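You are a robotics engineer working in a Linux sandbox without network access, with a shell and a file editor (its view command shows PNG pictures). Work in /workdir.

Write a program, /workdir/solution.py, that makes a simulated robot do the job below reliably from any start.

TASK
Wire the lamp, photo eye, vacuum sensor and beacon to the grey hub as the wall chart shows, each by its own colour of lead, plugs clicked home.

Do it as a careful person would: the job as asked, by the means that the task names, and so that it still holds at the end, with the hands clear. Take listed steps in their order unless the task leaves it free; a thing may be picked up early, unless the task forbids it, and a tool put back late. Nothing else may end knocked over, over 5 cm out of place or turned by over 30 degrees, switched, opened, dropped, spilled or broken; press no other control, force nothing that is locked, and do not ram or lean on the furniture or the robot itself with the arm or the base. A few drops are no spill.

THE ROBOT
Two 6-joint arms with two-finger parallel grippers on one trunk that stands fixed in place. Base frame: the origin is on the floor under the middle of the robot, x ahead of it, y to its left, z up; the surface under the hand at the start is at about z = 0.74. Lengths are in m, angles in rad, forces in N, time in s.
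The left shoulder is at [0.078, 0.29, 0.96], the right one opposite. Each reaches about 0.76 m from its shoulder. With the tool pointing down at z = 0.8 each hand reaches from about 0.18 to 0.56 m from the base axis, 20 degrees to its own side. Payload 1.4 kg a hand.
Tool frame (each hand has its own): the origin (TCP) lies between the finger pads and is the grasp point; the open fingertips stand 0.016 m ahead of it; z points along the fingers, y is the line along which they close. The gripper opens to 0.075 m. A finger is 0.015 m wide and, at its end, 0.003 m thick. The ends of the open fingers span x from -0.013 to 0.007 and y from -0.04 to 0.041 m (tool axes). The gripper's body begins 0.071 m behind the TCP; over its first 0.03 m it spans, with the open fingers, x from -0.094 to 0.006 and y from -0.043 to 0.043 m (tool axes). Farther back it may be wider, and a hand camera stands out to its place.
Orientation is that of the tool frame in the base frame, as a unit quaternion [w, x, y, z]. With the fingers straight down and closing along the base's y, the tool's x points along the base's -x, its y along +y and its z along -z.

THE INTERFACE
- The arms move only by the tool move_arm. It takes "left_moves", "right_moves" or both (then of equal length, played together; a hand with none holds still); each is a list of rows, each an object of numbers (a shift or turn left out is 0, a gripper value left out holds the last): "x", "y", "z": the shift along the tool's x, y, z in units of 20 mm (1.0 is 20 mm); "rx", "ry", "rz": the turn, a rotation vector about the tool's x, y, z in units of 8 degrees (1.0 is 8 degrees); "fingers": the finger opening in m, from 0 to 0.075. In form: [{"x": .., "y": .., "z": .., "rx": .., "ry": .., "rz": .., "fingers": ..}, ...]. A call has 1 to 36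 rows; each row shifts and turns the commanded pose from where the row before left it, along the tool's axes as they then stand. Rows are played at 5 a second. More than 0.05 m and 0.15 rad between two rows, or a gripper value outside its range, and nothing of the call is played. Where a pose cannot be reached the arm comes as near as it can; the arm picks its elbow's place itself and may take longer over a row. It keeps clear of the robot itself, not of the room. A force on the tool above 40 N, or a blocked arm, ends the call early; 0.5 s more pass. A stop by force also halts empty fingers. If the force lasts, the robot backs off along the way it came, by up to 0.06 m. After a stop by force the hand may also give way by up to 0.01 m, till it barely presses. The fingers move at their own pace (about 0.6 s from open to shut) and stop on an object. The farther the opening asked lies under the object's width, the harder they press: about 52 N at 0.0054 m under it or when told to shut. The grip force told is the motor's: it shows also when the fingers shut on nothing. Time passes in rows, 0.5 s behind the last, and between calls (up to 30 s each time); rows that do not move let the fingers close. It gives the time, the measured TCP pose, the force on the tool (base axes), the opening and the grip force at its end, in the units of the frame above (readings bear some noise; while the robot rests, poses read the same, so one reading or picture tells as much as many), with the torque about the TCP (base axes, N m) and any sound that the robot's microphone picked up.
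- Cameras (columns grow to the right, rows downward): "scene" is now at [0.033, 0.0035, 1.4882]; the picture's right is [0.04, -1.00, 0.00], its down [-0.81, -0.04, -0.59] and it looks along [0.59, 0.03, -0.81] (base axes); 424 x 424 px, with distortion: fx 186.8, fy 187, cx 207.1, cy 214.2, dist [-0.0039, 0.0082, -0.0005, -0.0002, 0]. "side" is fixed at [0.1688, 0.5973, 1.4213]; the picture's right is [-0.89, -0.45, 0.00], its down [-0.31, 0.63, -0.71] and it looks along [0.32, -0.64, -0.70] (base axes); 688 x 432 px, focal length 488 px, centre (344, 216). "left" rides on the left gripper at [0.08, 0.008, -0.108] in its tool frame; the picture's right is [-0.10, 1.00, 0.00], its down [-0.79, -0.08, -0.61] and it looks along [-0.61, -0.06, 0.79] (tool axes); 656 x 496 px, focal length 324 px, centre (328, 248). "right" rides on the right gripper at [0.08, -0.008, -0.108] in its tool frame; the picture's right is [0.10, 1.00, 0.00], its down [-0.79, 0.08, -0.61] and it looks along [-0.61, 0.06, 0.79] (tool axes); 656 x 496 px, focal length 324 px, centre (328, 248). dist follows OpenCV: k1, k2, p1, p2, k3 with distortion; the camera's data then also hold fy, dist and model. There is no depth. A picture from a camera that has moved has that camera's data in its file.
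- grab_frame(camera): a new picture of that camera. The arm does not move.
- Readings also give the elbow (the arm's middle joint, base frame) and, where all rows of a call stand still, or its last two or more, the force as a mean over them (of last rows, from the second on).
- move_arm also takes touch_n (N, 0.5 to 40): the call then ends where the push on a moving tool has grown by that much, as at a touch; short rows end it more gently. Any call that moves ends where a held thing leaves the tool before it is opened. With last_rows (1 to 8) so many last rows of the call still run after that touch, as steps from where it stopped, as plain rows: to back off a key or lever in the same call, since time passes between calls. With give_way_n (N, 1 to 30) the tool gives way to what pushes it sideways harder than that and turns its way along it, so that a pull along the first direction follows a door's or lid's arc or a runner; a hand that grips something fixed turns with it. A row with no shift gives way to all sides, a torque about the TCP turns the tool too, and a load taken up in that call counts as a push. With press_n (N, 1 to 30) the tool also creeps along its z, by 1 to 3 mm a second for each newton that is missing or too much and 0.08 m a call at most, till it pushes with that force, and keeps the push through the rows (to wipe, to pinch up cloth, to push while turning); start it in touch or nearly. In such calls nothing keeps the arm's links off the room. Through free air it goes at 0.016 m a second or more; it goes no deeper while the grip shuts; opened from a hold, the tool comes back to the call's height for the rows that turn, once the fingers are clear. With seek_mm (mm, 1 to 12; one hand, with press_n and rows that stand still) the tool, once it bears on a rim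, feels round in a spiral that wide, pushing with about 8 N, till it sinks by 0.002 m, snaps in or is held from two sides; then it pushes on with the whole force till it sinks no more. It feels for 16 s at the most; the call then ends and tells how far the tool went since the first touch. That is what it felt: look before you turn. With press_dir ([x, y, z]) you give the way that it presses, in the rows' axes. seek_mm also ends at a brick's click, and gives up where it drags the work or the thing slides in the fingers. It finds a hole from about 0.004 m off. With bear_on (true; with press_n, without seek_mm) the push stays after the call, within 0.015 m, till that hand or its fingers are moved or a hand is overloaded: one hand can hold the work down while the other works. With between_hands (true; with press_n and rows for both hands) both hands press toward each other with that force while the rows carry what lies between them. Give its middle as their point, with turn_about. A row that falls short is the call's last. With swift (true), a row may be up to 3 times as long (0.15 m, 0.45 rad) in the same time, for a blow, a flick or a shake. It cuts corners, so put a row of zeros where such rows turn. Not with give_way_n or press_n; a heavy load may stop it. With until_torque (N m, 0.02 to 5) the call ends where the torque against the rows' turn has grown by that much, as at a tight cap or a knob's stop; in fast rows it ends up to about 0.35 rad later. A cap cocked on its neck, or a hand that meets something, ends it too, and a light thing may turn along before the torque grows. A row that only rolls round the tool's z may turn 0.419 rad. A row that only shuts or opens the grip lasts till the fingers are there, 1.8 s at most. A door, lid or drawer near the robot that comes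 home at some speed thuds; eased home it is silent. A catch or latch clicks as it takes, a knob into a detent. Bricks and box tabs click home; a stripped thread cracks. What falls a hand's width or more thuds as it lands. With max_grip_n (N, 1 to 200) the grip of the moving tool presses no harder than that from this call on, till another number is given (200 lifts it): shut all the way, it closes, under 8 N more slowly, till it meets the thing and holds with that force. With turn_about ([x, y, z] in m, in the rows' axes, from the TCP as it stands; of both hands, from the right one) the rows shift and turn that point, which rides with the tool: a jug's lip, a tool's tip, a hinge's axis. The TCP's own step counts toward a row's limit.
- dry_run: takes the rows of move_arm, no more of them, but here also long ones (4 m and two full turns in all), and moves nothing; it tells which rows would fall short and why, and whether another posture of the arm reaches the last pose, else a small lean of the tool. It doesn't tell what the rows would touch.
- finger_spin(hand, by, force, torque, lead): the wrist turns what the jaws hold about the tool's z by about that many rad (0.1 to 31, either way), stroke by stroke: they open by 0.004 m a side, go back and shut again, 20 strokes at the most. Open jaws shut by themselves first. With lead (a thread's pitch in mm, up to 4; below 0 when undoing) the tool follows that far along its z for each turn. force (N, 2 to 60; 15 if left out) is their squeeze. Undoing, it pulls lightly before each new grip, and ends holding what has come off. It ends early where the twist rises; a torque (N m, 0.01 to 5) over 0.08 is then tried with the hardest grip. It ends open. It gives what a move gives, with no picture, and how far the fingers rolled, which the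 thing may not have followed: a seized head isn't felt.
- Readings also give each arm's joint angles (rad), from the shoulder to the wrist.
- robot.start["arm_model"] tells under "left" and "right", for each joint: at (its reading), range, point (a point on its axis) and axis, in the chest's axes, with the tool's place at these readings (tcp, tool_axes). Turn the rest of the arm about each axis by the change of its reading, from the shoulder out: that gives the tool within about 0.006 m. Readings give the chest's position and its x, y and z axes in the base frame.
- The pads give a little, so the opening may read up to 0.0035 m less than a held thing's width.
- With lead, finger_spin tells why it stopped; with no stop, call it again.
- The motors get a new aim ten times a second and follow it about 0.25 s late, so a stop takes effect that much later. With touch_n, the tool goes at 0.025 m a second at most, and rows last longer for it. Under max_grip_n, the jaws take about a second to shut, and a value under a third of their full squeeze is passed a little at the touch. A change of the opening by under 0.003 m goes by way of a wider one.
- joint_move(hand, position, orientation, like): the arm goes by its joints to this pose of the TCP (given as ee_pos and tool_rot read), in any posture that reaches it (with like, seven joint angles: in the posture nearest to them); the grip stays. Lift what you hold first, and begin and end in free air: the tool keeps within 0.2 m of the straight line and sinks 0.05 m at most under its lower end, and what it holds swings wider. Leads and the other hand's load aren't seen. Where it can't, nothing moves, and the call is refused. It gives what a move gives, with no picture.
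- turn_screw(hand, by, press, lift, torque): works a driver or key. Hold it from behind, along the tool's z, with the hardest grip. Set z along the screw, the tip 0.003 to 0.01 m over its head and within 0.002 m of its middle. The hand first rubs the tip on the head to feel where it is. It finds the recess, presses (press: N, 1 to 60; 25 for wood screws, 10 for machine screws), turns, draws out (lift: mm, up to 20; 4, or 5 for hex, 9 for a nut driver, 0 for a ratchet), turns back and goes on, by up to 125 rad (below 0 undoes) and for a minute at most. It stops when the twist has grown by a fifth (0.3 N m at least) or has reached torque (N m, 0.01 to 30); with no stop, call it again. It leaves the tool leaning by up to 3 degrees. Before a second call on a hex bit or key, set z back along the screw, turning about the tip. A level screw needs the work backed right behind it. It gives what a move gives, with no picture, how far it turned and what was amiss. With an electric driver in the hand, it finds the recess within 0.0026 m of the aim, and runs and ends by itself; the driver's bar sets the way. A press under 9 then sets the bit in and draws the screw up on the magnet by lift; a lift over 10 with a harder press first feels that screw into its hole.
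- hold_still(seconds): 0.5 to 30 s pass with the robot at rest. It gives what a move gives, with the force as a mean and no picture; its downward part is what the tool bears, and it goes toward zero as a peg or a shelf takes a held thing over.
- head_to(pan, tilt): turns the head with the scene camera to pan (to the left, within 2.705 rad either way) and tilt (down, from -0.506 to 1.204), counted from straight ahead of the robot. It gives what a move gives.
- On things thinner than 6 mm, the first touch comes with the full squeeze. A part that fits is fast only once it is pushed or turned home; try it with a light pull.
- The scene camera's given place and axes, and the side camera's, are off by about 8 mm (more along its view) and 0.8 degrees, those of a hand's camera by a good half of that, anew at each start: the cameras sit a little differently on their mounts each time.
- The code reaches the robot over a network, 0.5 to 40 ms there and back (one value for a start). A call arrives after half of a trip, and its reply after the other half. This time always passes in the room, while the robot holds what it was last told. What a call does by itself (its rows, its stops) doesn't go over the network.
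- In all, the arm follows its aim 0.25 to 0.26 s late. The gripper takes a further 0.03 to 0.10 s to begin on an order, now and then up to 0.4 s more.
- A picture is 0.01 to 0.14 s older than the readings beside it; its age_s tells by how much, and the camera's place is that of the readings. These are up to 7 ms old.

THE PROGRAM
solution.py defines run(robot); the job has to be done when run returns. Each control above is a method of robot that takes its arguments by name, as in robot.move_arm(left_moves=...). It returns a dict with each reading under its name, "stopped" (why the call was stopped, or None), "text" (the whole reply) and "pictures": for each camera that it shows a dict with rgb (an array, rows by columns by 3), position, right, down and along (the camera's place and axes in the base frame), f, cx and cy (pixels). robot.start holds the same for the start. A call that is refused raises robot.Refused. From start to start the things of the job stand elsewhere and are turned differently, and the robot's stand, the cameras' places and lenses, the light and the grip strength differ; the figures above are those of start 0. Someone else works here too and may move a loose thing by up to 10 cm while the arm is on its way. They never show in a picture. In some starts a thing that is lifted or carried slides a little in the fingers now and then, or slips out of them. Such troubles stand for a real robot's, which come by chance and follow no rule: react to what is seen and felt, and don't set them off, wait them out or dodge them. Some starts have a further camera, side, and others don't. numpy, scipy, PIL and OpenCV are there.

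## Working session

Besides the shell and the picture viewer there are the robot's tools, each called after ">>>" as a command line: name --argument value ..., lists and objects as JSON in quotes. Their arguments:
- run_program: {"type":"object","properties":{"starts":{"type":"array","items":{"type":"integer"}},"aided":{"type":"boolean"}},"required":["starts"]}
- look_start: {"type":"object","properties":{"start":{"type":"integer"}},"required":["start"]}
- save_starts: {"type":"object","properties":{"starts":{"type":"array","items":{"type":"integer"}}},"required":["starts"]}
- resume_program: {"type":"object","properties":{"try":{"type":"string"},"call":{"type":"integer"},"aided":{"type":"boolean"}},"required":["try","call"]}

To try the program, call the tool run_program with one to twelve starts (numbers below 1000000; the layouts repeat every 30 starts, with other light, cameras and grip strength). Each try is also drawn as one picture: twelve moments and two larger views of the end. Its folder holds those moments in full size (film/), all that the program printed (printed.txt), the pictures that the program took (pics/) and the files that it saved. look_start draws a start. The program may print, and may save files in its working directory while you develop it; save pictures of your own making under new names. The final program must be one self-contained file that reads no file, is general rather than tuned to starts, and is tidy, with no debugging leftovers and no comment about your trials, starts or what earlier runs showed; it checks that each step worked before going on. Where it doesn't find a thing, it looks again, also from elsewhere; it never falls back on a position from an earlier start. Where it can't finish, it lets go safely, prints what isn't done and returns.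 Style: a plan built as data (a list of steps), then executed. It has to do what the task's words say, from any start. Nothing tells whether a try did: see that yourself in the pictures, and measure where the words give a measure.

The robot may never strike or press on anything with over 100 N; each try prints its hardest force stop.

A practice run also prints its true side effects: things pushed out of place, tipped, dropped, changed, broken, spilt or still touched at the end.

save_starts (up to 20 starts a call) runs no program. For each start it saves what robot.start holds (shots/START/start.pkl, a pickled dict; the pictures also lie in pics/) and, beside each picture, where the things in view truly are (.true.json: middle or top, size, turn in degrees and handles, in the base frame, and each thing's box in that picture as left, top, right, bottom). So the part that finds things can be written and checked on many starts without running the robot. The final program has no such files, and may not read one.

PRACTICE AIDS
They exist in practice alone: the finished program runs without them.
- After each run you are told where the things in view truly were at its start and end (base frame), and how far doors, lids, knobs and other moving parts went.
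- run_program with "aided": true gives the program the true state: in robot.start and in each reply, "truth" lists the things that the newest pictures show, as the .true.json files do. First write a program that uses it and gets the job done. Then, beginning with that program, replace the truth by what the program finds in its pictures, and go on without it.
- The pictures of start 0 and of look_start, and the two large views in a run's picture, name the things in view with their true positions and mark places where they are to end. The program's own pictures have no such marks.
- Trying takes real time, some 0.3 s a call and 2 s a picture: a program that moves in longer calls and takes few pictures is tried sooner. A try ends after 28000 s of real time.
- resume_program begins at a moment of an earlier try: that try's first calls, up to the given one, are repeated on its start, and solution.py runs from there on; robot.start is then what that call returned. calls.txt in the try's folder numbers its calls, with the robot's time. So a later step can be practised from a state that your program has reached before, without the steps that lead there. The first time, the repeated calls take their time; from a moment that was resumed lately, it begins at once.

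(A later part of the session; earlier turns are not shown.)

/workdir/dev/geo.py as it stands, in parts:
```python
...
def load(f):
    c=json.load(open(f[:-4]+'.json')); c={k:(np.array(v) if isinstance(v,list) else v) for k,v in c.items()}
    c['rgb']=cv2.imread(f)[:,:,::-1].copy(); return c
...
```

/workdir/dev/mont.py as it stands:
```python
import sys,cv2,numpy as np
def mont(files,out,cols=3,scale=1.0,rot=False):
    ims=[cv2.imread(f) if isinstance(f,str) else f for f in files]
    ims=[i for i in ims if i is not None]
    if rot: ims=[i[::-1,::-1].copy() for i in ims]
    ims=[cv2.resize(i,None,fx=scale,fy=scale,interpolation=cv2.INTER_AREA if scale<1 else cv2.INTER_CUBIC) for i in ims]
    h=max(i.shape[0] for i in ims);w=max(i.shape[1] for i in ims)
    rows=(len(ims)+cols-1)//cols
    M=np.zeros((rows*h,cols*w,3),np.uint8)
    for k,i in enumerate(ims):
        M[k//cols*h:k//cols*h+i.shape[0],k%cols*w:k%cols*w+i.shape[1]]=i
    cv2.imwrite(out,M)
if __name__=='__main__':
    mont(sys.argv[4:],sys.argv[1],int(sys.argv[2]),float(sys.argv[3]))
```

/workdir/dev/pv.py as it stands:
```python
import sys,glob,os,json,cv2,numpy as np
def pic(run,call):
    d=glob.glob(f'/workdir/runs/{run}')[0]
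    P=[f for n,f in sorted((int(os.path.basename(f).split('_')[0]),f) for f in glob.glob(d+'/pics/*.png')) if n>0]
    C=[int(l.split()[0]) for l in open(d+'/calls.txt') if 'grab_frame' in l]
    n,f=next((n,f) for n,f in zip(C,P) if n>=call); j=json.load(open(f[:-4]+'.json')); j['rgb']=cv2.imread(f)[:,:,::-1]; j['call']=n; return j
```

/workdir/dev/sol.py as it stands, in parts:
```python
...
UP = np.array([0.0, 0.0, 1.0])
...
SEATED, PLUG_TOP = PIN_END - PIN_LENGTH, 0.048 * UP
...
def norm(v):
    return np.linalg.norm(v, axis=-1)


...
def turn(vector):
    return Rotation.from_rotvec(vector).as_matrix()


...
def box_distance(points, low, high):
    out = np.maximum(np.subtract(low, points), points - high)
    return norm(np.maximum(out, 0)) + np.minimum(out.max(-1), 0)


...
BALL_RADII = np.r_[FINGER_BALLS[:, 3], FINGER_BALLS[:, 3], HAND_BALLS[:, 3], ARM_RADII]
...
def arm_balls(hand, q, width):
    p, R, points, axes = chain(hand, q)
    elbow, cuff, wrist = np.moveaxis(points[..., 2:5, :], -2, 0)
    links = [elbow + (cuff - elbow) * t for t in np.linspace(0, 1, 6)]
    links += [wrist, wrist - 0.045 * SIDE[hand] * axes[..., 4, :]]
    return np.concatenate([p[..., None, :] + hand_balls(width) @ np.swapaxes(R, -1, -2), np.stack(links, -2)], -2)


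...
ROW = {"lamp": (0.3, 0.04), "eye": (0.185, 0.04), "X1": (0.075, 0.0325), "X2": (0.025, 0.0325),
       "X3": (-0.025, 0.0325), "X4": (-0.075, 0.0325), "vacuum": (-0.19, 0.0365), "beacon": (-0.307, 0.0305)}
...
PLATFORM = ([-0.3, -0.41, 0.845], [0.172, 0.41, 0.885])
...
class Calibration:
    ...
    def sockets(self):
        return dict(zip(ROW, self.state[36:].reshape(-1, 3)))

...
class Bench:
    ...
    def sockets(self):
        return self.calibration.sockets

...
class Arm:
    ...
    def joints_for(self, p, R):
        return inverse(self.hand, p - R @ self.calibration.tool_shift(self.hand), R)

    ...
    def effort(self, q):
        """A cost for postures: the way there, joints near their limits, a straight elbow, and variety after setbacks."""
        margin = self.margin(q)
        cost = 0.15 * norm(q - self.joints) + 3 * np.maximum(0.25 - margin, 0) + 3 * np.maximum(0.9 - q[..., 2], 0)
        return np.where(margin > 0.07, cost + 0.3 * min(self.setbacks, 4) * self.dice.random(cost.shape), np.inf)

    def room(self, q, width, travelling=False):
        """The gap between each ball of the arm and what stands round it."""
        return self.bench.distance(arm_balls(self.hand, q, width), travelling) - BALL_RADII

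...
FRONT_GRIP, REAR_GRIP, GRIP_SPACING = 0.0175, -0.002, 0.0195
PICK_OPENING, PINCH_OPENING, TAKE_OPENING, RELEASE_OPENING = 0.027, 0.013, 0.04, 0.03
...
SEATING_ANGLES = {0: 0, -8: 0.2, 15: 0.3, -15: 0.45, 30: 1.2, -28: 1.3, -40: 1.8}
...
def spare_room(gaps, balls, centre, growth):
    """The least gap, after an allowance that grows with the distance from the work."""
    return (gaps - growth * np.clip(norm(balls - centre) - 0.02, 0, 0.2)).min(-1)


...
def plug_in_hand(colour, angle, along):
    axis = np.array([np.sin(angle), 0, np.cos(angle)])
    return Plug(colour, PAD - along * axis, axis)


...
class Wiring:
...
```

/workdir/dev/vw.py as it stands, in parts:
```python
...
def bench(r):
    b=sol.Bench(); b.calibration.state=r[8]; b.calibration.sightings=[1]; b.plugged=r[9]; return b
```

```bash
cd /workdir; sed -n '331,$p' src/f_job.py; cat dev/hook.py; cat dev/build.sh; ls dev; ls
```

```text
        for reach in (0.01, 0.013):
            arm.settle(*over(ring, 0.009), 0.002, UP, 0.004)
            if (closer := look()) is not None:
                ring = closer
            bench.heard.discard("snap")
            arm.settle(*over(ring, 0.004), 0.0007, UP, 0.002)
            arm.settle(*over(ring, -0.004), 0.001, UP, 0.002, steps=3)
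            p, axes = arm.aim
            if not self.push_home(arm, ring):
                spiral = [p + reach * share * heading(share * 9 * np.pi) for share in np.linspace(0.25, 1, 33)]
                arm.play([(place - 0.002 * UP, axes) for place in [p, *spiral, p]])
                self.push_home(arm, ring)
            if "snap" in bench.heard:
                bench.plugged[name] = colour = arm.held.colour
                self.tried.clear()
                arm.held = None
                self.last_known.pop(colour, None)
                return self.let_go(arm)
            arm.slide(*over(ring, 0.016))
        arm.setbacks += 2
        raise Setback(f"the plug does not click home in {name}")

    def push_home(self, arm, ring):
        """Push the plug in harder and harder, and tell whether it clicked."""
        collar = arm.held.centre + SEATED * arm.held.axis
        for push in PUSHES:
            arm.exert(-push * UP, collar)
            p, R = arm.pose
            if "snap" in self.bench.heard or (push > PUSHES[0] and (p + R @ collar - ring)[2] > 0.005):
                break
        arm.exert(0 * UP, collar)
        return "snap" in self.bench.heard

    def press_again(self, name):
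        """Take hold of a plug that may have come loose in its socket and push it home."""
        bench = self.bench
        colour, socket = bench.plugged.pop(name), bench.sockets[name]
        held = plug_in_hand(colour, 0, REAR_GRIP)
        (cost, R), arm = min(((seating_pose(arm, held, name), arm) for arm in self.arms), key=lambda option: option[0][0])
        bench.plugged[name] = colour
        if not np.isfinite(cost):
            raise Setback(f"the plug in {name} is out of reach")
        plug = Plug(colour, socket + (SEATED + 0.003) * UP, -UP)
        p = plug.centre - R @ held.centre
        arm.other.park()
        arm.travel(arm.joints_for(p + 0.09 * UP, R), TAKE_OPENING, rest=0)
        arm.slide(p + 0.035 * UP, R, rest=1)
        found, share = track_plug(arm.look(learn=True), plug, 0.008, 0, [0.0015, 0.0015, 0.003], [0.01] * 3)
        plug = found if share > 0.6 else plug
        p = plug.centre - R @ held.centre
        arm.settle(p + 0.025 * UP, R, 0.002, UP, 0.006)
        arm.settle(p, R, 0.0013, UP, 0.002)
        bench.heard.discard("snap")
        if arm.take(plug) and self.push_home(arm, socket):
            self.doubted.clear()
        arm.held = None
        self.let_go(arm)

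    # ---- keeping the leads off the robot

    def loops_on_robot(self, arm):
        """For each lead that reaches the edge of the robot's platform on this arm's side, places just short of that."""
        side, edge = SIDE[arm.hand], np.array([PLATFORM[1][0], self.bench.hub[1], 0.865])
        x, y, z = grid(np.r_[-12:19:6], np.r_[-60:340:2], np.r_[-48:49:4])
        places = edge + np.c_[x, -side * y, z] / 1000
        hits, bare = dict.fromkeys(COLOURS, 0), False
        for across in (0.3, 0.2, 0.1):
            view = arm.look_at(edge + [0.02, -side * across, 0], 0.26, turn(side * np.pi / 2 * UP) @ FINGERS_DOWN)
            shown, pixels = view.shows(places), view.project(places)
            near = {colour: sample(cv2.dilate(view.mask[colour], np.ones((7, 7))), pixels, 0) for colour in COLOURS}
            hits = {colour: hits[colour] + near[colour] * shown for colour in COLOURS}
            bare |= shown & (sum(near.values()) == 0) & (unit(view.place - places)[:, 2] > 0.7)
        loops = []
        for colour, ends in self.chart.items():
            detour = sum(norm(places - self.bench.sockets[end] - PLUG_TOP) for end in ends)
            lead = (hits[colour] > 1) & ~bare & (detour < LOOP_LENGTH)
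            if (lead & (x <= 6) & (abs(z) < 25)).any():
                loops.append(places[lead & (x == x[lead].max())])
        return loops

    def comb(self, places):
        """Pinch a lead by the platform's edge and swing it back over its plugs, without drawing it taut."""
        inside = abs(places[:, None, 1] - places[:, 1] - 0.026) <= 0.027
        places = places[inside[:, inside.sum(0).argmax()]]
        pinch = np.array([PLATFORM[1][0] + 0.018, (places[:, 1].min() + places[:, 1].max()) / 2, np.median(places[:, 2])])
        end = np.array([2 * self.bench.hub[0] - pinch[0] + 0.035, pinch[1], self.bench.hub[2] + 0.08])
        share = np.linspace(0, 1, 8)[:, None]
        arc, R = pinch + share * (end - pinch) + 0.012 * np.sin(np.pi * share) * UP, FINGERS_DOWN
        arm = min(self.arms, key=lambda arm: arm.effort(arm.joints_for(np.r_[arc, arc + 0.06 * UP], R)).max())
        arm.other.park()
        arm.travel(arm.joints_for(pinch + [0.02, 0, 0.08], R), OPEN, rest=0)
        with suppress(Setback):
            arm.slide(pinch + 0.03 * UP, R)
            arm.settle(pinch - 0.002 * UP, R, 0.004, UP, 0.003, steps=2)
        arm.grip(0)
        arm.draw(arc[1:], R, 0.01)
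        arm.grip(RELEASE_OPENING)
        arm.slide(arm.pose[0] + [0.02, 0, 0.1], R, 0.02)

    def tidy(self, hand):
        for rounds_left in range(MOST_COMBINGS, -1, -1):
            with suppress(Setback):
                if not (loops := self.loops_on_robot(self.arm(hand))):
                    return
                if rounds_left:
                    self.attempt(self.comb, loops[rounds_left % len(loops)])
        print(f"not done: a lead may still touch the robot on its {hand}")

    # ---- one lead after the other

    def advance(self, colour, sockets):
        """Do the next thing that brings a plug of this colour nearer to one of the sockets."""
        arm = self.holder
        if arm is None:
            return self.pick(colour, sockets)
        if arm.width < 0.001:
            return self.let_go(arm)
        if arm.width > GRIP_RANGE[0] and arm.setbacks < 3:
            if held_along(arm.held) < 0.008 and arm.held.axis[2] > 0.5:
                options = {name: seating_pose(arm, arm.held, name) for name in sockets}
                name = min(options, key=lambda n: options[n][0] + sockets[n])
                if np.isfinite(options[name][0]):
                    return self.seat(arm, name, options[name][1])
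            if passing := plan_passing(arm, sockets):
                return self.pass_over(arm, *passing)
        return self.put_down(arm, sockets) if arm.setbacks < 6 else self.let_go(arm)

    def recover(self):
        """Bring hands that a setback has left among the things up into the clear."""
        for arm in self.arms:
            arm.setbacks += 1
            p, R = arm.pose
            with suppress(Setback):
                if arm.held and self.bench.plugged_distance(p + R @ arm.held.centre) < 0:
                    arm.held = None
                if arm.held and p[2] < OVER_LEADS - 0.01:
                    arm.slide(p + (OVER_LEADS - p[2]) * UP, R)
                elif not arm.held and (p[2] < TRAVEL_FLOOR + 0.025 or arm.width < GRIP_RANGE[1]):
                    self.let_go(arm)

    def attempt(self, action, *arguments):
        try:
            action(*arguments)
            for arm in self.arms:
                arm.setbacks = 0
        except Setback as setback:
            print(f"setback: {setback}")
            self.recover()

    def connect(self, colour, port, device):
        for _ in range(MOST_STEPS):
            sockets = {name: extra for name, extra in ((port, 0), (device, 0.8)) if name not in self.bench.plugged}
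            if not sockets or self.arms[0].setbacks > MOST_SETBACKS or self.arms[0].reply["time"] > MOST_SECONDS:
                break
            self.attempt(self.advance, colour, sockets)
        if self.holder:
            self.attempt(self.put_down, self.holder, {port: 0})
        if self.holder:
            self.attempt(self.let_go, self.holder)
        for arm in self.arms:
            arm.setbacks = 0

    def secure(self, always):
        """Check the seated plugs, if one was heard to pop or in any case."""
        if always or "pop" in self.bench.heard:
            self.attempt(self.inspect)
        while self.doubted:
            self.attempt(self.press_again, self.doubted.pop())

    def hindrance(self, first, later):
        """How much the loop of a lead, once connected, is in the way of a later lead's plugs and sockets."""
        a, b = (self.bench.sockets[name] for name in self.chart[first])
        detours = [norm(plug.centre - a) + norm(plug.centre - b) for plug in self.bench.lying if plug.colour == later]
        spanned = [dot(self.bench.sockets[name] - a, self.bench.sockets[name] - b) < 0 for name in self.chart[later]]
        return np.clip((LOOP_LENGTH - np.array(detours)) / 0.1, 0, 1).sum() + 0.4 * sum(spanned)

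    def plan_wiring(self):
        """The steps that are still to do, in the order in which the leads hinder each other least."""
        orders = itertools.permutations(dict(self.missing()))
        colours = min(orders, key=lambda order: sum(self.hindrance(*pair) for pair in itertools.combinations(order, 2)))
        steps = [step for colour in colours for step in (("connect", colour, *self.chart[colour]), ("secure", False))]
        return steps and steps + [("tidy", "left"), ("tidy", "right"), ("secure", True)]

    def stand_clear(self):
        for arm in self.arms + self.arms[:1]:
            with suppress(Setback):
                arm.park(0.1)

    def execute(self, plan):
        for name, *arguments in plan:
            getattr(self, name)(*arguments)


def run(robot):
    job = Wiring(robot)
    try:
        job.execute([("find_row",), ("calibrate", "right"), ("calibrate", "left"), ("read_chart",)])
        for _ in range(3):
            job.execute(job.plan_wiring())
    except Setback as setback:
        print(f"not finished: {setback}")
    job.stand_clear()
    for colour, name in job.missing():
        print(f"not done: the {colour} lead is not plugged into {name}")


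# ======== dev hooks
import sys, time, traceback, functools, pickle
np.set_printoptions(precision=4, suppress=True, linewidth=200)
sys.stdout=open('log.txt','w',buffering=1)
G={'truth':None,'n':0,'t':0,'t0':time.time(),'depth':0}
WR=open('wrench.txt','w',buffering=1)
def L(*a): print('%4d %5.0f %5.0f '%(G['n'],G['t'],time.time()-G['t0'])+'  '*G['depth'],*a)
def mm(v): return np.round(np.asarray(v)*1000,1)
def fmt(a):
    if isinstance(a,Arm): return a.hand
    if isinstance(a,(str,dict)): return str(a)
    if isinstance(a,(float,np.floating)): return '%.3f'%a
    if isinstance(a,np.ndarray) and a.size<7: return str(a.round(3))
    return '.'
def trace(cls,name):
    f=getattr(cls,name)
    def g(self,*a,**k):
        L('>',name,*map(fmt,a)); G['depth']+=1
        try: return f(self,*a,**k)
        finally: G['depth']-=1
    setattr(cls,name,g)
for n in 'find_row calibrate pick put_down pass_over seat let_go connect search drag inspect read_chart recover press_again unhook sweep comb'.split():
    if hasattr(Wiring,n): trace(Wiring,n)
def after(obj,name,cb):
    isd=isinstance(obj,dict); f=obj[name] if isd else getattr(obj,name)
    def g(*a,**k):
        r=f(*a,**k); cb(r,*a,**k); return r
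    if isd: obj[name]=g
    else: setattr(obj,name,g)
def terr(plug):
    T=[t for t in G['truth'] or [] if t['name']==plug.colour+' plug']
    if not T: return ''
    c=plug.centre+0.003*plug.axis; t=min(T,key=lambda t:norm(c-t['centre']))
    return 'err %s tilt %.0f/%s'%(mm(c-t['centre']).round(),np.degrees(np.arccos(-plug.axis[2])),t.get('tilt'))
def draw(view,plug,tag,ok=True):
    im=view.rgb.copy(); u=view.project(plug.centre).round().astype(int); o=np.clip(u-70,0,[656-140,496-140]); im=cv2.resize(im[o[1]:o[1]+140,o[0]:o[0]+140],None,fx=3,fy=3,interpolation=cv2.INTER_CUBIC)
    for a in list(plug_outline(view,plug.centre,plug.axis)[0])+[view.project(plug.centre+PIN_END*plug.axis)]: cv2.circle(im,tuple(np.round((a-o)*3+1).astype(int).tolist()),2,(255,255,255) if ok else (255,0,255),-1)
    cv2.putText(im,'%d %s'%(G['n'],tag),(4,16),0,.5,(255,255,255)); cv2.imwrite('d%04d_%s.jpg'%(G['n'],tag),im[:,:,::-1])
def cb_fit(r,view,start,prior,frame,ps,as_):
    if start is not prior or as_[0]<.2:
        G['fit']=r; draw(view,r[0],'fit',r[1]>.45); L('fit share %.2f'%r[1],'moved',mm(r[0].centre-prior.centre),terr(r[0]),'SLID' if start is prior else '')
        pickle.dump(('fit',G['n'],prior.__dict__,r[0].__dict__,r[1]),PK); PK.flush()
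after(globals(),'fit_plug',cb_fit)
PK=open('views.pkl','wb')
def cb_look(v,a,learn=False): pickle.dump(('view',G['n'],a.hand,v.place,v.axes,v.tool,a.width,G['truth'],a.calibration.state,dict(a.bench.plugged)),PK); PK.flush()
after(Arm,'look',cb_look)
after(globals(),'fit_mount',lambda r,h,s:L('mount',mm(r[0][0]-nominal_mount(h)[0]),'share %.2f'%r[1]))
after(Arm,'check_held',lambda r,arm,v:L('held',arm.hand,'a %.1f s %.1f off %.1f w %.1f'%(np.degrees(held_angle(arm.held)),1000*(PAD-arm.held.centre)@arm.held.axis,1000*np.cross(arm.held.axis,PAD-arm.held.centre)[1],arm.width*1000)))
def cb_ly(r,s,v):
    if G.get('col'): L('seen',''.join(p.colour[0] for p in r),*['%s yaw %.0f %s'%(p.centre.round(3),np.degrees(np.arctan2(p.axis[1],p.axis[0])),terr(p)) for p in r if p.colour==G['col']])
after(Bench,'note',cb_ly)
_hov=Wiring.hover
def hov(g): L('grasp',g.arm.hand,'cost %.1f s %.1f open %.0f a %.0f roll %.0f'%(g.cost,g.along*1000,g.opening*1000,np.degrees(g.angle),np.degrees(g.roll)),g.plug.centre.round(3)); _hov(g)
Wiring.hover=staticmethod(hov)
after(Wiring,'read_chart',lambda r,s:L('chart',s.chart))
_adv=Wiring.advance
def adv(s,c,*a): G['col']=c; return _adv(s,c,*a)
Wiring.advance=adv
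after(Arm,'exert',lambda r,a,f,p:L('exert',f[2].round(1),'F',a.force.round(1),'pin',mm(a.pose[0]+a.pose[1]@p-min(a.bench.sockets.values(),key=lambda s:norm(s-a.pose[0]))),'tilt %.1f'%np.degrees(np.arccos(-(a.pose[1]@a.held.axis)[2]))))
after(Arm,'grip',lambda r,a,w:L('grip',a.hand,'w %.1f'%(a.width*1000),'F',a.force.round(1),'at',a.pose[0].round(3),'z',a.pose[1][:,2].round(2)) if w==0 else 0)
def cb_cal(r,s,h):
    c=s.bench.calibration; x=c.state[c.PART[h]]; L('cal',np.degrees(x[:6]).round(1),np.degrees(x[7:12]).round(2),mm(x[12:15]),np.degrees(x[15:]).round(2),'hub',s.bench.hub,[len(x[3])//2 for x in c.sightings])
after(Wiring,'calibrate',cb_cal)
def endaim(a,rows):
    p,R=a.aim
    for r in rows: p=p+R@np.array([r[c] for c in 'xyz'])*.02; R=R@turn(np.array([r['r'+c] for c in 'xyz'])*np.radians(8))
    return p,R
CAP=1200
_set=Arm.settle; FR=FRICTION.copy(); ST=open('settle.txt','w',buffering=1)
def settle(a,p,R,tol,way,slack,steps=6):
    n=G['n']; m0=p-a.pose[0]; _set(a,p,R,tol,way,slack,steps); m=p-a.pose[0]
    print(n,G['n']-n,tol*1000+(steps%6)*10,mm(norm(m0)),mm(norm(m-way*(m@way))),mm(m@way),file=ST)
Arm.settle=settle
class Spy:
    def __init__(s,r): s.r=r; s.start=r.start; s.Refused=r.Refused
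    def __getattr__(s,n):
        def f(**k):
            if G['n']>=CAP or time.time()-G['t0']>2700: raise KeyboardInterrupt
            G['n']+=1; r=getattr(s.r,n)(**k); G['t']=r.get('time',G['t'])
            if n=='grab_frame': G['truth']=r.get('truth')
            else:
                x=[l for l in r['text'].split('\n') if not l.startswith(('left_','right_','left joints','right joints','time','chest','head','stops so','hardest press'))]
                if x: L('TEXT',x)
                for a in G['job'].arms:
                    if a.hand+'_moves' in k: print(G['n'],SIDE[a.hand],*r[a.hand+'_joint angles'],*inverse(a.hand,*endaim(a,k[a.hand+'_moves'])).round(4),*r.get(a.hand+'_mean force',r[a.hand+'_force']),*r[a.hand+'_wrist_torque'],r[a.hand+'_width'],file=WR)
            return r
        return f
after(Wiring,'__init__',lambda r,s,robot:G.update(job=s))
_run=run
def run(robot):
    try: _run(Spy(robot))
    except BaseException: traceback.print_exc(file=sys.stdout)
    L('END',G['job'].missing(),G['job'].bench.plugged); cb_cal(0,G['job'],'left'); cb_cal(0,G['job'],'right'); L(mm(np.array(list(G['job'].bench.sockets.values()))-G['job'].bench.hub).T)
after(Wiring,'loops_on_robot',lambda r,s,a:L('on robot',a.hand,*['%d %s..%s'%(len(p),mm(p.min(0)).round(),mm(p.max(0)).round()) for p in r]))
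after(Arm,'draw',lambda r,a,pl,R,w=None:L('draw',mm(a.aim[0]-a.reading()[0]),a.hand,r,'of',len(pl),'at',a.pose[0].round(3),'x',R[:,0].round(2),'F',a.force.round(1)))
#!/bin/bash
cd /workdir; cat src/[a-y]_*.py > dev/sol.py
if [ "$1" = final ]; then cp dev/sol.py solution.py; elif [ -n "$1" ]; then cat dev/sol.py "$@" > solution.py; fi
ba.py
ba0.pkl
ba1.pkl
ba13.pkl
base.py
build.sh
c1.py
cams0.pkl
ed.py
em.py
em2.py
exp.py
f1.py
fing.pkl
fing.py
g1.py
geo.py
h1.py
hook.py
kin.py
lg.sh
lib.py
lv.py
mkres.py
mont.py
names.py
obs.py
obs0.pkl
obs1.pkl
obs13.pkl
ov.py
prof.py
pv.py
resume.py
rp.py
rs.py
s1.py
s2.py
s3.py
s4.py
s5.py
se.py
show.py
sm.py
sol.py
st.py
t1.py
t2.py
t3.py
t4.py
tru.py
vis.py
vw.py
w1.py
w2.py
wb.py
wr.py
zoom.py
__pycache__
dev
pics
runs
shots
solution.py
src
src_v1
src_v2
src_v3
start0
```

```bash
cd /workdir/dev; cat t3.py; cat base.py; cat mkres.py; cat resume.py; cat ed.py; ls ../runs; python3 sm.py '018_start47' 2>/dev/null | head -60
```

```text
from vw import *
from sol import *
np.set_printoptions(precision=4,suppress=True)
class Rb:
    class Refused(Exception): pass
    start=pickle.load(open('/workdir/shots/0/start.pkl','rb'))
    def __init__(s): s.r=dict(s.start)
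    def move_arm(s,**k):
        for key,rows in k.items():
            h=key[:-6]; w,x,y,z=s.r[h+'_tool_rot']; R=Rotation.from_quat([x,y,z,w]).as_matrix(); p=np.array(s.r[h+'_ee_pos']); assert 1<=len(rows)<=36
            for r in rows: p=p+R@np.array([r[c] for c in 'xyz'])*.02; R=R@turn(np.array([r['r'+c] for c in 'xyz'])*np.radians(8))
            s.r=dict(s.r); s.r[h+'_ee_pos']=p; s.r[h+'_tool_rot']=np.roll(Rotation.from_matrix(R).as_quat(),1); s.r['stopped']=None
        return s.r
job=Wiring(Rb()); a=job.arms[0]; a.park(); print(a.pose[0]); a.grip(.02); p,R=a.pose; a.settle(p+[.01,0,-.01],R,.001,UP,.002); print(a.pose[0]-p); a.shift(np.array([0,-.2,0]),.004); print(a.pose[0]-p,a.reply['time'])
for run in ['013_start0','013_start1','013_start10','013_start13']:
    RS=recs(run); L=open(f'/workdir/runs/{run}/log.txt').read().split('\n')
    a=[int(l.split()[0]) for l in L if '> read_chart' in l][0]; b=[int(l.split()[0]) for l in L if '> connect' in l][0]
    labels={c:[] for c in COLOURS}; B=bench([r for r in RS if r[1]<=b][-1])
    for r in RS:
        if 40<r[1]<=a: B.note(view(run,r))
        if a<r[1]<=b:
            v=view(run,r)
            for c in COLOURS: labels[c]+=chart_labels(v,np.array([B.hub[0]+WALL_BEHIND,B.hub[1],0.93]),c)
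    P,D=(read_words([[pair[end] for pair in pairs] for pairs in labels.values()], words) for end, words in enumerate((PORTS, DEVICES)))
    job.chart=dict(zip(COLOURS,zip(P,D))); job.bench=B; print(job.plan_wiring()[::2],len(B.lying))
    for r in RS[-4:]:
        v=view(run,r); B=bench(r); sp=ring_spots(v)
        print('  ',r[1],{n:('S' if stands_at(v,c,B.sockets[n]) else '')+('H' if (norm(v.on_level(sp,B.sockets[n][2])-B.sockets[n])<.008).any() else '') for n,c in B.plugged.items()})
import numpy as np, time, pickle
from scipy.spatial.transform import Rotation as Rot
np.set_printoptions(precision=4, suppress=True, linewidth=200)
def qR(q): return Rot.from_quat([q[1],q[2],q[3],q[0]]).as_matrix()
def rv(v): return Rot.from_rotvec(v).as_matrix()
def lg(R): return Rot.from_matrix(R).as_rotvec()
VERB=0
DOWN=np.diag([-1.,1,-1])
class H:
    def __init__(s,robot):
        s.r=robot; s.last=robot.start
        s.cmd={h:s.pose(h) for h in('left','right')}
    def pose(s,h): return np.array(s.last[h+'_ee_pos']),qR(s.last[h+'_tool_rot'])
    def rows(s,p0,R0,p,R,step=0.03,ang=0.12,n=None):
        w=lg(R0.T@R)
        n=n or int(max(1,np.ceil(np.linalg.norm(p-p0)/step),np.ceil(np.linalg.norm(w)/ang)))
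        out=[]
        for i in range(n):
            Ri=R0@rv(w*i/n); d=Ri.T@(p-p0)/n/0.02; t=w/n/np.radians(8)
            out.append(dict(x=d[0],y=d[1],z=d[2],rx=t[0],ry=t[1],rz=t[2]))
        return [{k:float(v) for k,v in r.items()} for r in out]
    def go(s,h,p,R,f=None,step=0.03,frm='cmd',still=0,**kw):
        p=np.array(p,float)
        p0,R0=s.cmd[h] if frm=='cmd' else s.pose(h)
        rows=s.rows(p0,R0,p,R,step)+[{'x':0.0}for _ in range(still)]
        if f is not None: rows[0]['fingers']=f
        t=time.time()
        s.last=s.r.move_arm(**{h+'_moves':rows},**kw)
        s.cmd[h]=(p,R)
        pm,Rm=s.pose(h)
        if VERB: print('go',h,len(rows),'t',s.last['time'],'real %.1f'%(time.time()-t),'p',pm,'err',(pm-p)*1000,np.degrees(lg(Rm@R.T)).round(2),'F',s.last[h+'_force'],'w',s.last[h+'_width'],'q',s.last[h+'_joint angles'],s.last['stopped'],list(s.last.get('pictures',{})))
        return s.last
    def pic(s,c):
        t=time.time(); r=s.r.grab_frame(camera=c); print('pic',c,'real %.1f'%(time.time()-t)); return r
from vw import *
run,call=sys.argv[1],int(sys.argv[2]); R=[r for r in recs(run) if r[1]<=call]; M={}
for r in R:
    c=bench(r).calibration; car=r[5][1]@sol.turn(c.state[c.PART[r[2]]][15:]); M[r[2]]=((car.T@(r[3]-r[5][0])).tolist(),(car.T@r[4]).tolist())
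open('/tmp/saved.py','w').write('\nSAVED=%r\n'%dict(state=R[-1][8].tolist(),mounts=M,plugged=R[-1][9])+'def PLAN(job): '+sys.argv[3]+'\n')


# ======== dev resume
def restore(robot):
    job=Wiring(robot); c=job.bench.calibration
    c.state=np.array(SAVED['state']); c.prior=c.state.copy(); c.spread=np.eye(len(c.state))*1e-7; c.prior_weight=np.linalg.inv(c.spread)
    c.mounts={h:(np.array(a),np.array(b)) for h,(a,b) in SAVED['mounts'].items()}
    q=inverse('left',np.array([.3,.1,.95]),FINGERS_DOWN); c.sightings=[('left',q,324,[4,5],c.predict('left',q,324)[0][4:6])]
    Arm.sighting_count=lambda s:10
    job.bench.plugged=dict(SAVED['plugged']); job.chart={'red':('X2','lamp'),'yellow':('X1','eye'),'green':('X3','beacon'),'blue':('X4','vacuum')}
    return job
def _run(robot):
    job=restore(robot); PLAN(job)
def sub(path,a,b,n=1):
    path='/workdir/'+path; s=open(path).read(); assert a in s,(path,a); open(path,'w').write(s.replace(a,b,n))
def between(path,a,b,new):
    path='/workdir/'+path; s=open(path).read(); i=s.index(a); j=s.index(b,i) if b else len(s); open(path,'w').write(s[:i]+new+s[j:])
003_start0
004_start0
004_start1
004_start13
005_start0
006_start0
007_start0
008_start0
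009_start0
010_start0
011_start0
012_start0
013_start0
013_start1
013_start10
013_start13
014_start0
015_start1
016_start0
017_start34
018_start47
018_start58
019_start47
020_start47
021_start47
022_start47
018_start47 
  61 red: Pr125 H SlX2.* Pr111 !120:[right hand is held back] P DRAGl-110/s0.0 P DRAG !159:[red lead offers no hold] Pr111 !167:[right hand is held back] P DRAGl-110/s0.0 Pr90/s-6.0 DOWN Pr111 H Sllam...* 
  289 green: Pr-120 H SlX3.* Pl-105 !347:[fingers did not close on green plug alone] Pr-120/s14.5 !362:[fingers did not close on green plug alone] Pr-120 !376:[fingers did not close on green plug alone] Pl-90/s3.0 DOWN P DRAGl90/s0.0 !402:[left hand is held back] P DRAGl-90/s0.0 P DRAG !443:[green lead offers no hold] P DRAGl-90/s0.0 !447:[left hand is held back] P DRAGl-90/s0.0 Pr90/s-6.0 !484:[right hand is held back] P DRAGl90/s0.0 Pl-90 H Srbea.* 
  561 yellow: Pr-105 H SlX1.* Pl-70/s3.0 DOWN Pr-105 H Sleye...* 
  687 blue: Pr-105 H SlX4.* Pl-90 H Srvac.* I 
  END 793 calls 1047s real 1590s missing [] 
```

```bash
cd /workdir/dev; cat vw.py; cat > se2.py <<'E'
from vw import *
from sol import *
import glob,json
hubs=[]
for s in range(30):
    f=glob.glob(f'/workdir/shots/{s}/pics/*scene*.true.json')
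    if not f: continue
    T=json.load(open(f[0])); T=T if isinstance(T,list) else T.get('things',T)
    print(s,[ (t['name'],t.get('centre') or t.get('top')) for t in T if 'hub' in t['name']][:1])
E
./build.sh; python3 se2.py
```

```text
import sys,pickle,numpy as np
sys.path.insert(0,'/workdir/dev')
from pv import pic
import sol
def recs(run,kind='view'):
    f=open(f'/workdir/runs/{run}/views.pkl','rb'); out=[]
    while True:
        try: r=pickle.load(f)
        except Exception: return out
        if r[0]==kind: out.append(r)
def view(run,r):
    v=sol.View(pic(run,r[1]),r[3],r[4]); v.hide_hand(*r[5],r[6]); return v
def bench(r):
    b=sol.Bench(); b.calibration.state=r[8]; b.calibration.sightings=[1]; b.plugged=r[9]; return b
0 []
1 []
2 []
3 []
4 []
5 []
6 []
7 []
8 []
9 []
10 []
11 []
12 []
13 []
14 []
15 []
16 []
17 []
18 []
19 []
20 []
21 []
22 []
23 []
24 []
25 []
26 []
27 []
28 []
29 []
```

```bash
cd /workdir/dev; python3 -c "
import json,glob
f=glob.glob('/workdir/shots/1/pics/*scene*.true.json')[0]; print(open(f).read()[:1500])"; grep -h "cal " ../runs/01[3578]*/log.txt | sed 's/.*hub/hub/' | cut -c1-32 | uniq
```

```text
{"time_s": 0.0, "things": [{"name": "yellow lead", "centre": [0.299, -0.244, 0.742], "corners": [[0.292, -0.132, 0.747], [0.268, -0.332, 0.742], [0.301, -0.338, 0.742], [0.334, -0.137, 0.747]], "top_z": 0.747, "box": [239, 222, 297, 241]}, {"name": "yellow plug", "centre": [0.337, -0.114, 0.747], "size": [0.014, 0.014, 0.052], "yaw": -24.0, "tilt": 90, "foot_top_z": [0.74, 0.755], "box": [225, 220, 239, 225]}, {"name": "yellow plug", "centre": [0.295, -0.109, 0.747], "size": [0.014, 0.014, 0.052], "yaw": -109.0, "tilt": 90, "foot_top_z": [0.74, 0.754], "box": [224, 231, 239, 236]}, {"name": "red lead", "centre": [0.343, 0.211, 0.742],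 "corners": [[0.345, 0.305, 0.742], [0.297, 0.109, 0.747], [0.338, 0.099, 0.747], [0.381, 0.295, 0.742]], "top_z": 0.747, "box": [116, 213, 173, 234]}, {"name": "red plug", "centre": [0.333, 0.076, 0.747], "size": [0.014, 0.014, 0.052], "yaw": 134.0, "tilt": 90, "foot_top_z": [0.74, 0.754], "box": [173, 222, 187, 227]}, {"name": "red plug", "centre": [0.292, 0.086, 0.747], "size": [0.014, 0.014, 0.052], "yaw": 16.0, "tilt": 90, "foot_top_z": [0.74, 0.754], "box": [169, 232, 184, 238]}, {"name": "green lead", "centre": [0.42, 0.247, 0.742], "corners": [[0.412, 0.343, 0.742], [0.39, 0.14, 0.747], [0.432, 0.137, 0.747], [0.445, 0.337, 0.742]], "top_z": 0.747, "box": [109, 196, 164, 211]}, {"name": "green plug", "centre": [0.43, 0.113, 0.747], "size": [0.014, 0.014, 0.052], "yaw": 168.0, "tilt": 90, "foot_top_z": [0.74, 0.755], "box": [164, 199, 178,
hub [0.3228 0.0221 0.7722] [5, 5
hub [0.3215 0.0216 0.772 ] [5, 5
hub [0.3207 0.0222 0.7717] [5, 5
hub [ 0.206  -0.0274  0.7725] [5
hub [ 0.2074 -0.0283  0.7729] [5
hub [ 0.2052 -0.0282  0.7736] [5
hub [0.4383 0.1205 0.7724] [5, 4
hub [0.423  0.1346 0.7715] [5, 4
hub [0.4234 0.1395 0.7707] [5, 4
hub [ 0.3282 -0.0312  0.772 ] [4
hub [ 0.3239 -0.0265  0.7714] [4
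hub [ 0.3243 -0.0269  0.7681] [4
hub [ 0.323  -0.0254  0.7718] [5
hub [ 0.3217 -0.0269  0.7715] [5
hub [ 0.321  -0.026   0.7718] [5
hub [0.2221 0.0737 0.7722] [5, 7
hub [0.2202 0.074  0.7725] [5, 7
hub [0.2191 0.0737 0.7716] [5, 7
hub [ 0.4008 -0.0365  0.7719] [5
hub [ 0.413  -0.0517  0.7713] [5
hub [ 0.4142 -0.0525  0.7694] [5
```

```bash
cd /workdir/dev; cat > se2.py <<'E'
from vw import *
from sol import *
import sol
np.set_printoptions(precision=2,suppress=True,linewidth=200)
class Rb:
    class Refused(Exception): pass
    start=pickle.load(open('/workdir/shots/0/start.pkl','rb'))
def mk(hx,hy):
    job=Wiring(Rb()); c=job.bench.calibration; S=c.state[36:].reshape(-1,3); S[:,0]=hx; S[:,1]+=hy-0.04; c.sightings=[1]; return job
def allcost(arm,held,name):
    socket = arm.bench.sockets[name]
    upright = Rotation.align_vectors([-UP], [held.axis])[0].as_matrix()
    R = turn(np.outer(np.arange(72) * np.pi / 36, UP)) @ upright
    p = socket + SEATED * UP - R @ held.centre
    q, above = arm.joints_for(p, R), arm.joints_for(p + 0.06 * UP, R)
    cost = np.maximum(arm.effort(q), arm.effort(above)) - 0.15 * norm(q - arm.joints)
    spare = np.minimum.reduce([spare_room(arm.room(at, RELEASE_OPENING), arm_balls(arm.hand, at, RELEASE_OPENING), socket, 0.06) for at in (q, above)])
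    cost += np.where(spare > 0.002, 100 * np.maximum(0.01 - spare, 0), np.inf)
    pushing = arm_balls(arm.hand, q, 0.013) - 0.055 * UP
    cost += np.clip(100 * (BALL_RADII - box_distance(pushing, *PLATFORM)).max(-1), 0, 1.5)
    return cost,np.degrees(np.arctan2(R[:,1,0],R[:,0,0]))
if __name__=='__main__':
  for hx,hy in ((0.205,-0.028),(0.22,0.074),(0.26,0.03)):
    job=mk(hx,hy); print('hub',hx,hy,' camera dir bins 0(wall),45,90(left),135,180(robot),-135,-90,-45')
    for name in ROW:
        out=[]
        for arm in job.arms:
            best=np.full(8,np.inf); ba=[0]*8
            for a,c0 in SEATING_ANGLES.items():
                c,d=allcost(arm,plug_in_hand(None,np.radians(a),REAR_GRIP),name); b=np.round(d/45).astype(int)%8
                for k in range(8):
                    m=c[b==k].min()+c0
                    if m<best[k]: best[k]=m; ba[k]=a
            out.append(arm.hand[0]+' '+' '.join('%3.1f/%-3d'%(b,a) if np.isfinite(b) else '   -   ' for b,a in zip(best,ba)))
        print('%7s'%name,' | '.join(out))
E
python3 se2.py
```

```text
hub 0.205 -0.028  camera dir bins 0(wall),45,90(left),135,180(robot),-135,-90,-45
   lamp l    -       -    2.4/-40 1.3/-28 1.6/0   1.3/-28 2.4/-40    -    | r    -       -       -    2.7/-40    -       -       -       -   
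    eye l    -       -    2.8/-40 1.3/-28 1.6/0   1.3/-28 2.4/-40    -    | r    -       -       -    1.4/-28 1.7/-8     -       -       -   
     X1 l    -       -       -    1.7/-8  1.7/-8  1.6/-28 2.4/-40    -    | r    -       -       -    1.7/-8  1.7/-8  1.7/-8     -       -   
     X2 l    -       -       -    1.7/-8  1.7/-8  1.6/-28    -       -    | r    -       -       -    1.6/-28 1.7/-8  1.7/-8     -       -   
     X3 l    -       -       -    1.7/-8  1.7/-8  1.7/-8     -       -    | r    -       -    2.4/-40 1.6/-28 1.7/-8  1.7/-8     -       -   
     X4 l    -       -       -    2.0/-8  1.7/-8  1.7/-8     -       -    | r    -       -    2.4/-40 1.6/-28 1.7/-8  1.7/-8     -       -   
 vacuum l    -       -       -       -       -    1.7/-28    -       -    | r    -       -    2.4/-40 1.4/-28 1.7/-8  1.4/-28 2.4/-40    -   
 beacon l    -       -       -       -       -       -       -       -    | r    -       -       -    2.3/-40 1.7/-8  1.7/-28 2.4/-40    -   
hub 0.22 0.074  camera dir bins 0(wall),45,90(left),135,180(robot),-135,-90,-45
   lamp l    -       -    0.7/-15 0.2/0   1.3/-28 0.5/-15 0.7/-15    -    | r    -       -       -       -       -       -       -       -   
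    eye l    -       -    0.7/-15 0.5/-15 1.3/-28 0.5/-15 0.7/-15    -    | r    -       -       -    2.4/-40    -       -       -       -   
     X1 l    -       -    0.8/-15 0.7/-15 1.3/-28 0.7/-15 0.8/-15    -    | r    -       -       -    1.3/-28 1.6/-28    -       -       -   
     X2 l    -       -    0.8/-15 0.7/-15 1.3/-28 0.7/-15 0.8/-15    -    | r    -       -       -    1.3/-28 1.3/-28 2.1/-8     -       -   
     X3 l    -       -    0.8/-15 0.7/-15 1.3/-28 0.8/-15 1.3/-15    -    | r    -       -       -    1.3/-28 1.3/-28 1.7/-8  1.4/-8     -   
     X4 l    -       -    1.0/-15 0.8/-15 1.3/-28 1.3/-15 2.3/-40    -    | r    -       -    2.5/-40 1.2/-15 1.3/-28 0.8/-15 0.9/-15    -   
 vacuum l    -       -       -    2.0/0   1.3/-28 1.3/-28    -       -    | r    -       -    0.8/-15 0.6/-15 1.3/-28 0.6/-15 0.8/-15    -   
 beacon l    -       -       -       -       -    1.6/-28    -       -    | r    -       -       -    2.3/-40 1.3/-28 0.7/-15 0.8/-15    -   
hub 0.26 0.03  camera dir bins 0(wall),45,90(left),135,180(robot),-135,-90,-45
   lamp l    -    1.0/0   0.0/0   0.0/0   0.5/-15 0.0/0   0.0/0   0.5/15  | r    -       -       -       -       -       -       -       -   
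    eye l    -    0.3/15  0.0/0   0.0/0   0.5/-15 0.0/0   0.0/0      -    | r    -       -       -    1.6/-28    -       -    1.4/30  1.5/30 
     X1 l    -    0.3/15  0.0/0   0.0/0   0.5/-15 0.0/0   0.1/0      -    | r 0.3/15     -       -    0.2/-8  0.5/-15 0.5/0   0.3/15  0.3/15 
     X2 l 0.7/15  0.3/15  0.0/0   0.0/0   0.5/-15 0.0/0   0.5/-8     -    | r 0.3/15     -       -    0.1/0   0.5/-15 0.0/0   0.0/0   0.3/15 
     X3 l 0.4/15  0.3/15  0.0/0   0.0/0   0.5/-15 0.0/0   1.0/-15    -    | r 0.3/15     -    1.7/-28 0.0/0   0.5/-15 0.0/0   0.0/0   0.3/15 
     X4 l 0.3/15  0.3/15  0.0/0   0.0/0   0.5/-15 0.0/0      -       -    | r 0.6/15     -    0.6/-8  0.0/0   0.5/-15 0.0/0   0.0/0   0.3/15 
 vacuum l    -    1.0/15  1.0/15     -    3.4/0   0.2/-8     -       -    | r    -       -    0.0/0   0.0/0   0.5/-15 0.0/0   0.0/0   0.3/15 
 beacon l    -       -       -       -       -       -       -       -    | r    -       -    1.0/15  2.5/-40 0.5/-15 0.0/0   0.0/0   1.3/15 
```

```bash
cd /workdir; ls runs/018_start47 | grep -v '^d0' | head -30; ls runs/018_start47/film; cat dev/show.py; cat dev/lg.sh; dev/lg.sh 018_start47 561 690 150 | grep -v "fit share\|exert"
```

```text
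calls.txt
film
film.png
log.txt
pics
printed.txt
settle.txt
solution.py
views.pkl
wrench.txt
00_0s.png
01_38s.png
02_85s.png
03_123s.png
04_171s.png
05_244s.png
06_375s.png
07_521s.png
08_642s.png
09_754s.png
10_936s.png
11_1047s.png
import sys,glob,cv2,os
sys.path.insert(0,'/workdir/dev')
from mont import mont
# show.py RUN cols scale call...   (dNN = debug crop, fNN = film frame, sNN = saved side picture)
d=glob.glob(f'/workdir/runs/{sys.argv[1]}')[0]; ims=[]
P=[f for n,f in sorted((int(os.path.basename(f).split('_')[0]),f) for f in glob.glob(d+'/pics/*.png')) if n>0]
C=[int(l.split()[0]) for l in open(d+'/calls.txt') if 'grab_frame' in l]
for a in sys.argv[4:]:
    if a[0]=='d': f=next(f for f in sorted(glob.glob(d+'/d[0-9]*')) if int(os.path.basename(f)[1:5])>=int(a[1:])); t=''
    elif a[0]=='f': f=sorted(glob.glob(d+'/film/*'))[int(a[1:])]; t=os.path.basename(f)
    elif a[0] in 'sc': n,f=next((n,f) for n,f in zip(C,P) if n>=int(a[1:]) and {'s':'side','c':'scene'}[a[0]] in f); t='%d'%n
    else: n,f=next((n,f) for n,f in zip(C,P) if n>=int(a)); t='%d %s'%(n,f.split('_')[-1][:-4])
    im=cv2.imread(f); cv2.putText(im,t,(5,22),0,.7,(255,0,255),2); ims.append(im)
mont(ims,'/tmp/m.png',int(sys.argv[2]),float(sys.argv[3]))
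#!/bin/bash
awk -v a=$2 -v b=$3 '$1+0>=a && $1+0<=b {$2="";$3="";print}' /workdir/runs/$1/log.txt | grep -v "stops so far\|exert 0.0\|> search\|> let_go\|> recover" | cut -c1-${4:-130}
561   > connect yellow X1 eye
561   > pick yellow {'X1': 0, 'eye': 0.8}
563   seen yy [ 0.295 -0.05 0.746] yaw 72 err [-5. 2. -1.] tilt 89/90 [ 0.335 -0.064 0.745] yaw 71 err [-5. 3. -2.] tilt 90/90
563   grasp right cost 2.7 s 17.5 open 27 a -105 roll 0 [ 0.295 -0.05 0.746]
570   grip right w 13.3 F [-1.4 -1.5 2.5] at [ 0.299 -0.032 0.756] z [-0.09 -0.25 -0.96]
572   held right a -103.0 s 16.9 off -1.1 w 13.3
572   > pass_over right [0.213 0.484 1.739 0.978 0.8 0.746] -0.003 -0.489 [ 0.406 0.881 -0.243]
574   held right a -103.3 s 16.7 off -1.5 w 13.1
585   grip left w 12.9 F [-0. 0. 0.6] at [ 0.33 -0.072 0.92 ] z [ 0.54 -0.44 -0.72]
588   > seat left X1 .
591   held left a -28.7 s -2.9 off 0.2 w 12.9
593   held left a -29.1 s -1.2 off -0.1 w 12.9
595   held left a -28.6 s -2.6 off 0.1 w 12.9
597   held left a -29.0 s -1.4 off -0.1 w 12.9
602   TEXT ['heard: snap']
606   > pick yellow {'eye': 0.8}
609   seen ybb [0.432 0.056 0.741] yaw 4 err [-6. 7. -6.] tilt 90/90
609   grasp left cost 4.9 s 3.0 open 27 a -70 roll 0 [0.432 0.056 0.741]
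619   grip left w 13.1 F [-0.4 0.4 4.9] at [0.435 0.055 0.753] z [ 0.35 0.03 -0.94]
621   held left a -70.6 s 5.9 off -1.1 w 13.1
621   > put_down left {'eye': 0.8}
626   > pick yellow {'eye': 0.8}
628   seen ybb [0.347 0.004 0.747] yaw -50 err [-6. 5. -1.] tilt 89/86
628   grasp right cost 2.9 s 17.5 open 27 a -105 roll 0 [0.347 0.004 0.747]
638   grip right w 13.1 F [ 0.2 -0.3 0.6] at [ 0.361 -0.007 0.758] z [-0.16 0.2 -0.97]
640   held right a -101.8 s 16.8 off -3.4 w 13.1
640   > pass_over right [0.377 0.387 1.999 0.434 0.728 1.398] -0.003 -0.489 [ 0.592 0.775 -0.224]
642   held right a -102.2 s 16.9 off -3.5 w 13.1
650   grip left w 12.8 F [-1.8 2. -0.1] at [0.333 0.01 0.929] z [ 0.32 -0.47 -0.82]
653   > seat left eye .
656   held left a -26.6 s -1.6 off 1.2 w 12.8
658   held left a -29.6 s -3.3 off 2.1 w 12.8
676   held left a -29.6 s -3.3 off 2.1 w 12.8
683   TEXT ['heard: snap']
687   > connect blue X4 vacuum
687   > pick blue {'X4': 0, 'vacuum': 0.8}
690   seen bb [ 0.448 -0.012 0.746] yaw 96 err [-6. 6. -1.] tilt 90/90 [ 0.406 -0.016 0.746] yaw 96 err [-5. 6. -1.] tilt 90/90
690   grasp right cost 3.0 s 17.5 open 27 a -105 roll -8 [ 0.406 -0.016 0.746]
```

```bash
cd /workdir; python3 dev/show.py 018_start47 3 0.8 f9 f10 f11 593 628 658 690 745 790
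```

```text
(no output)
```

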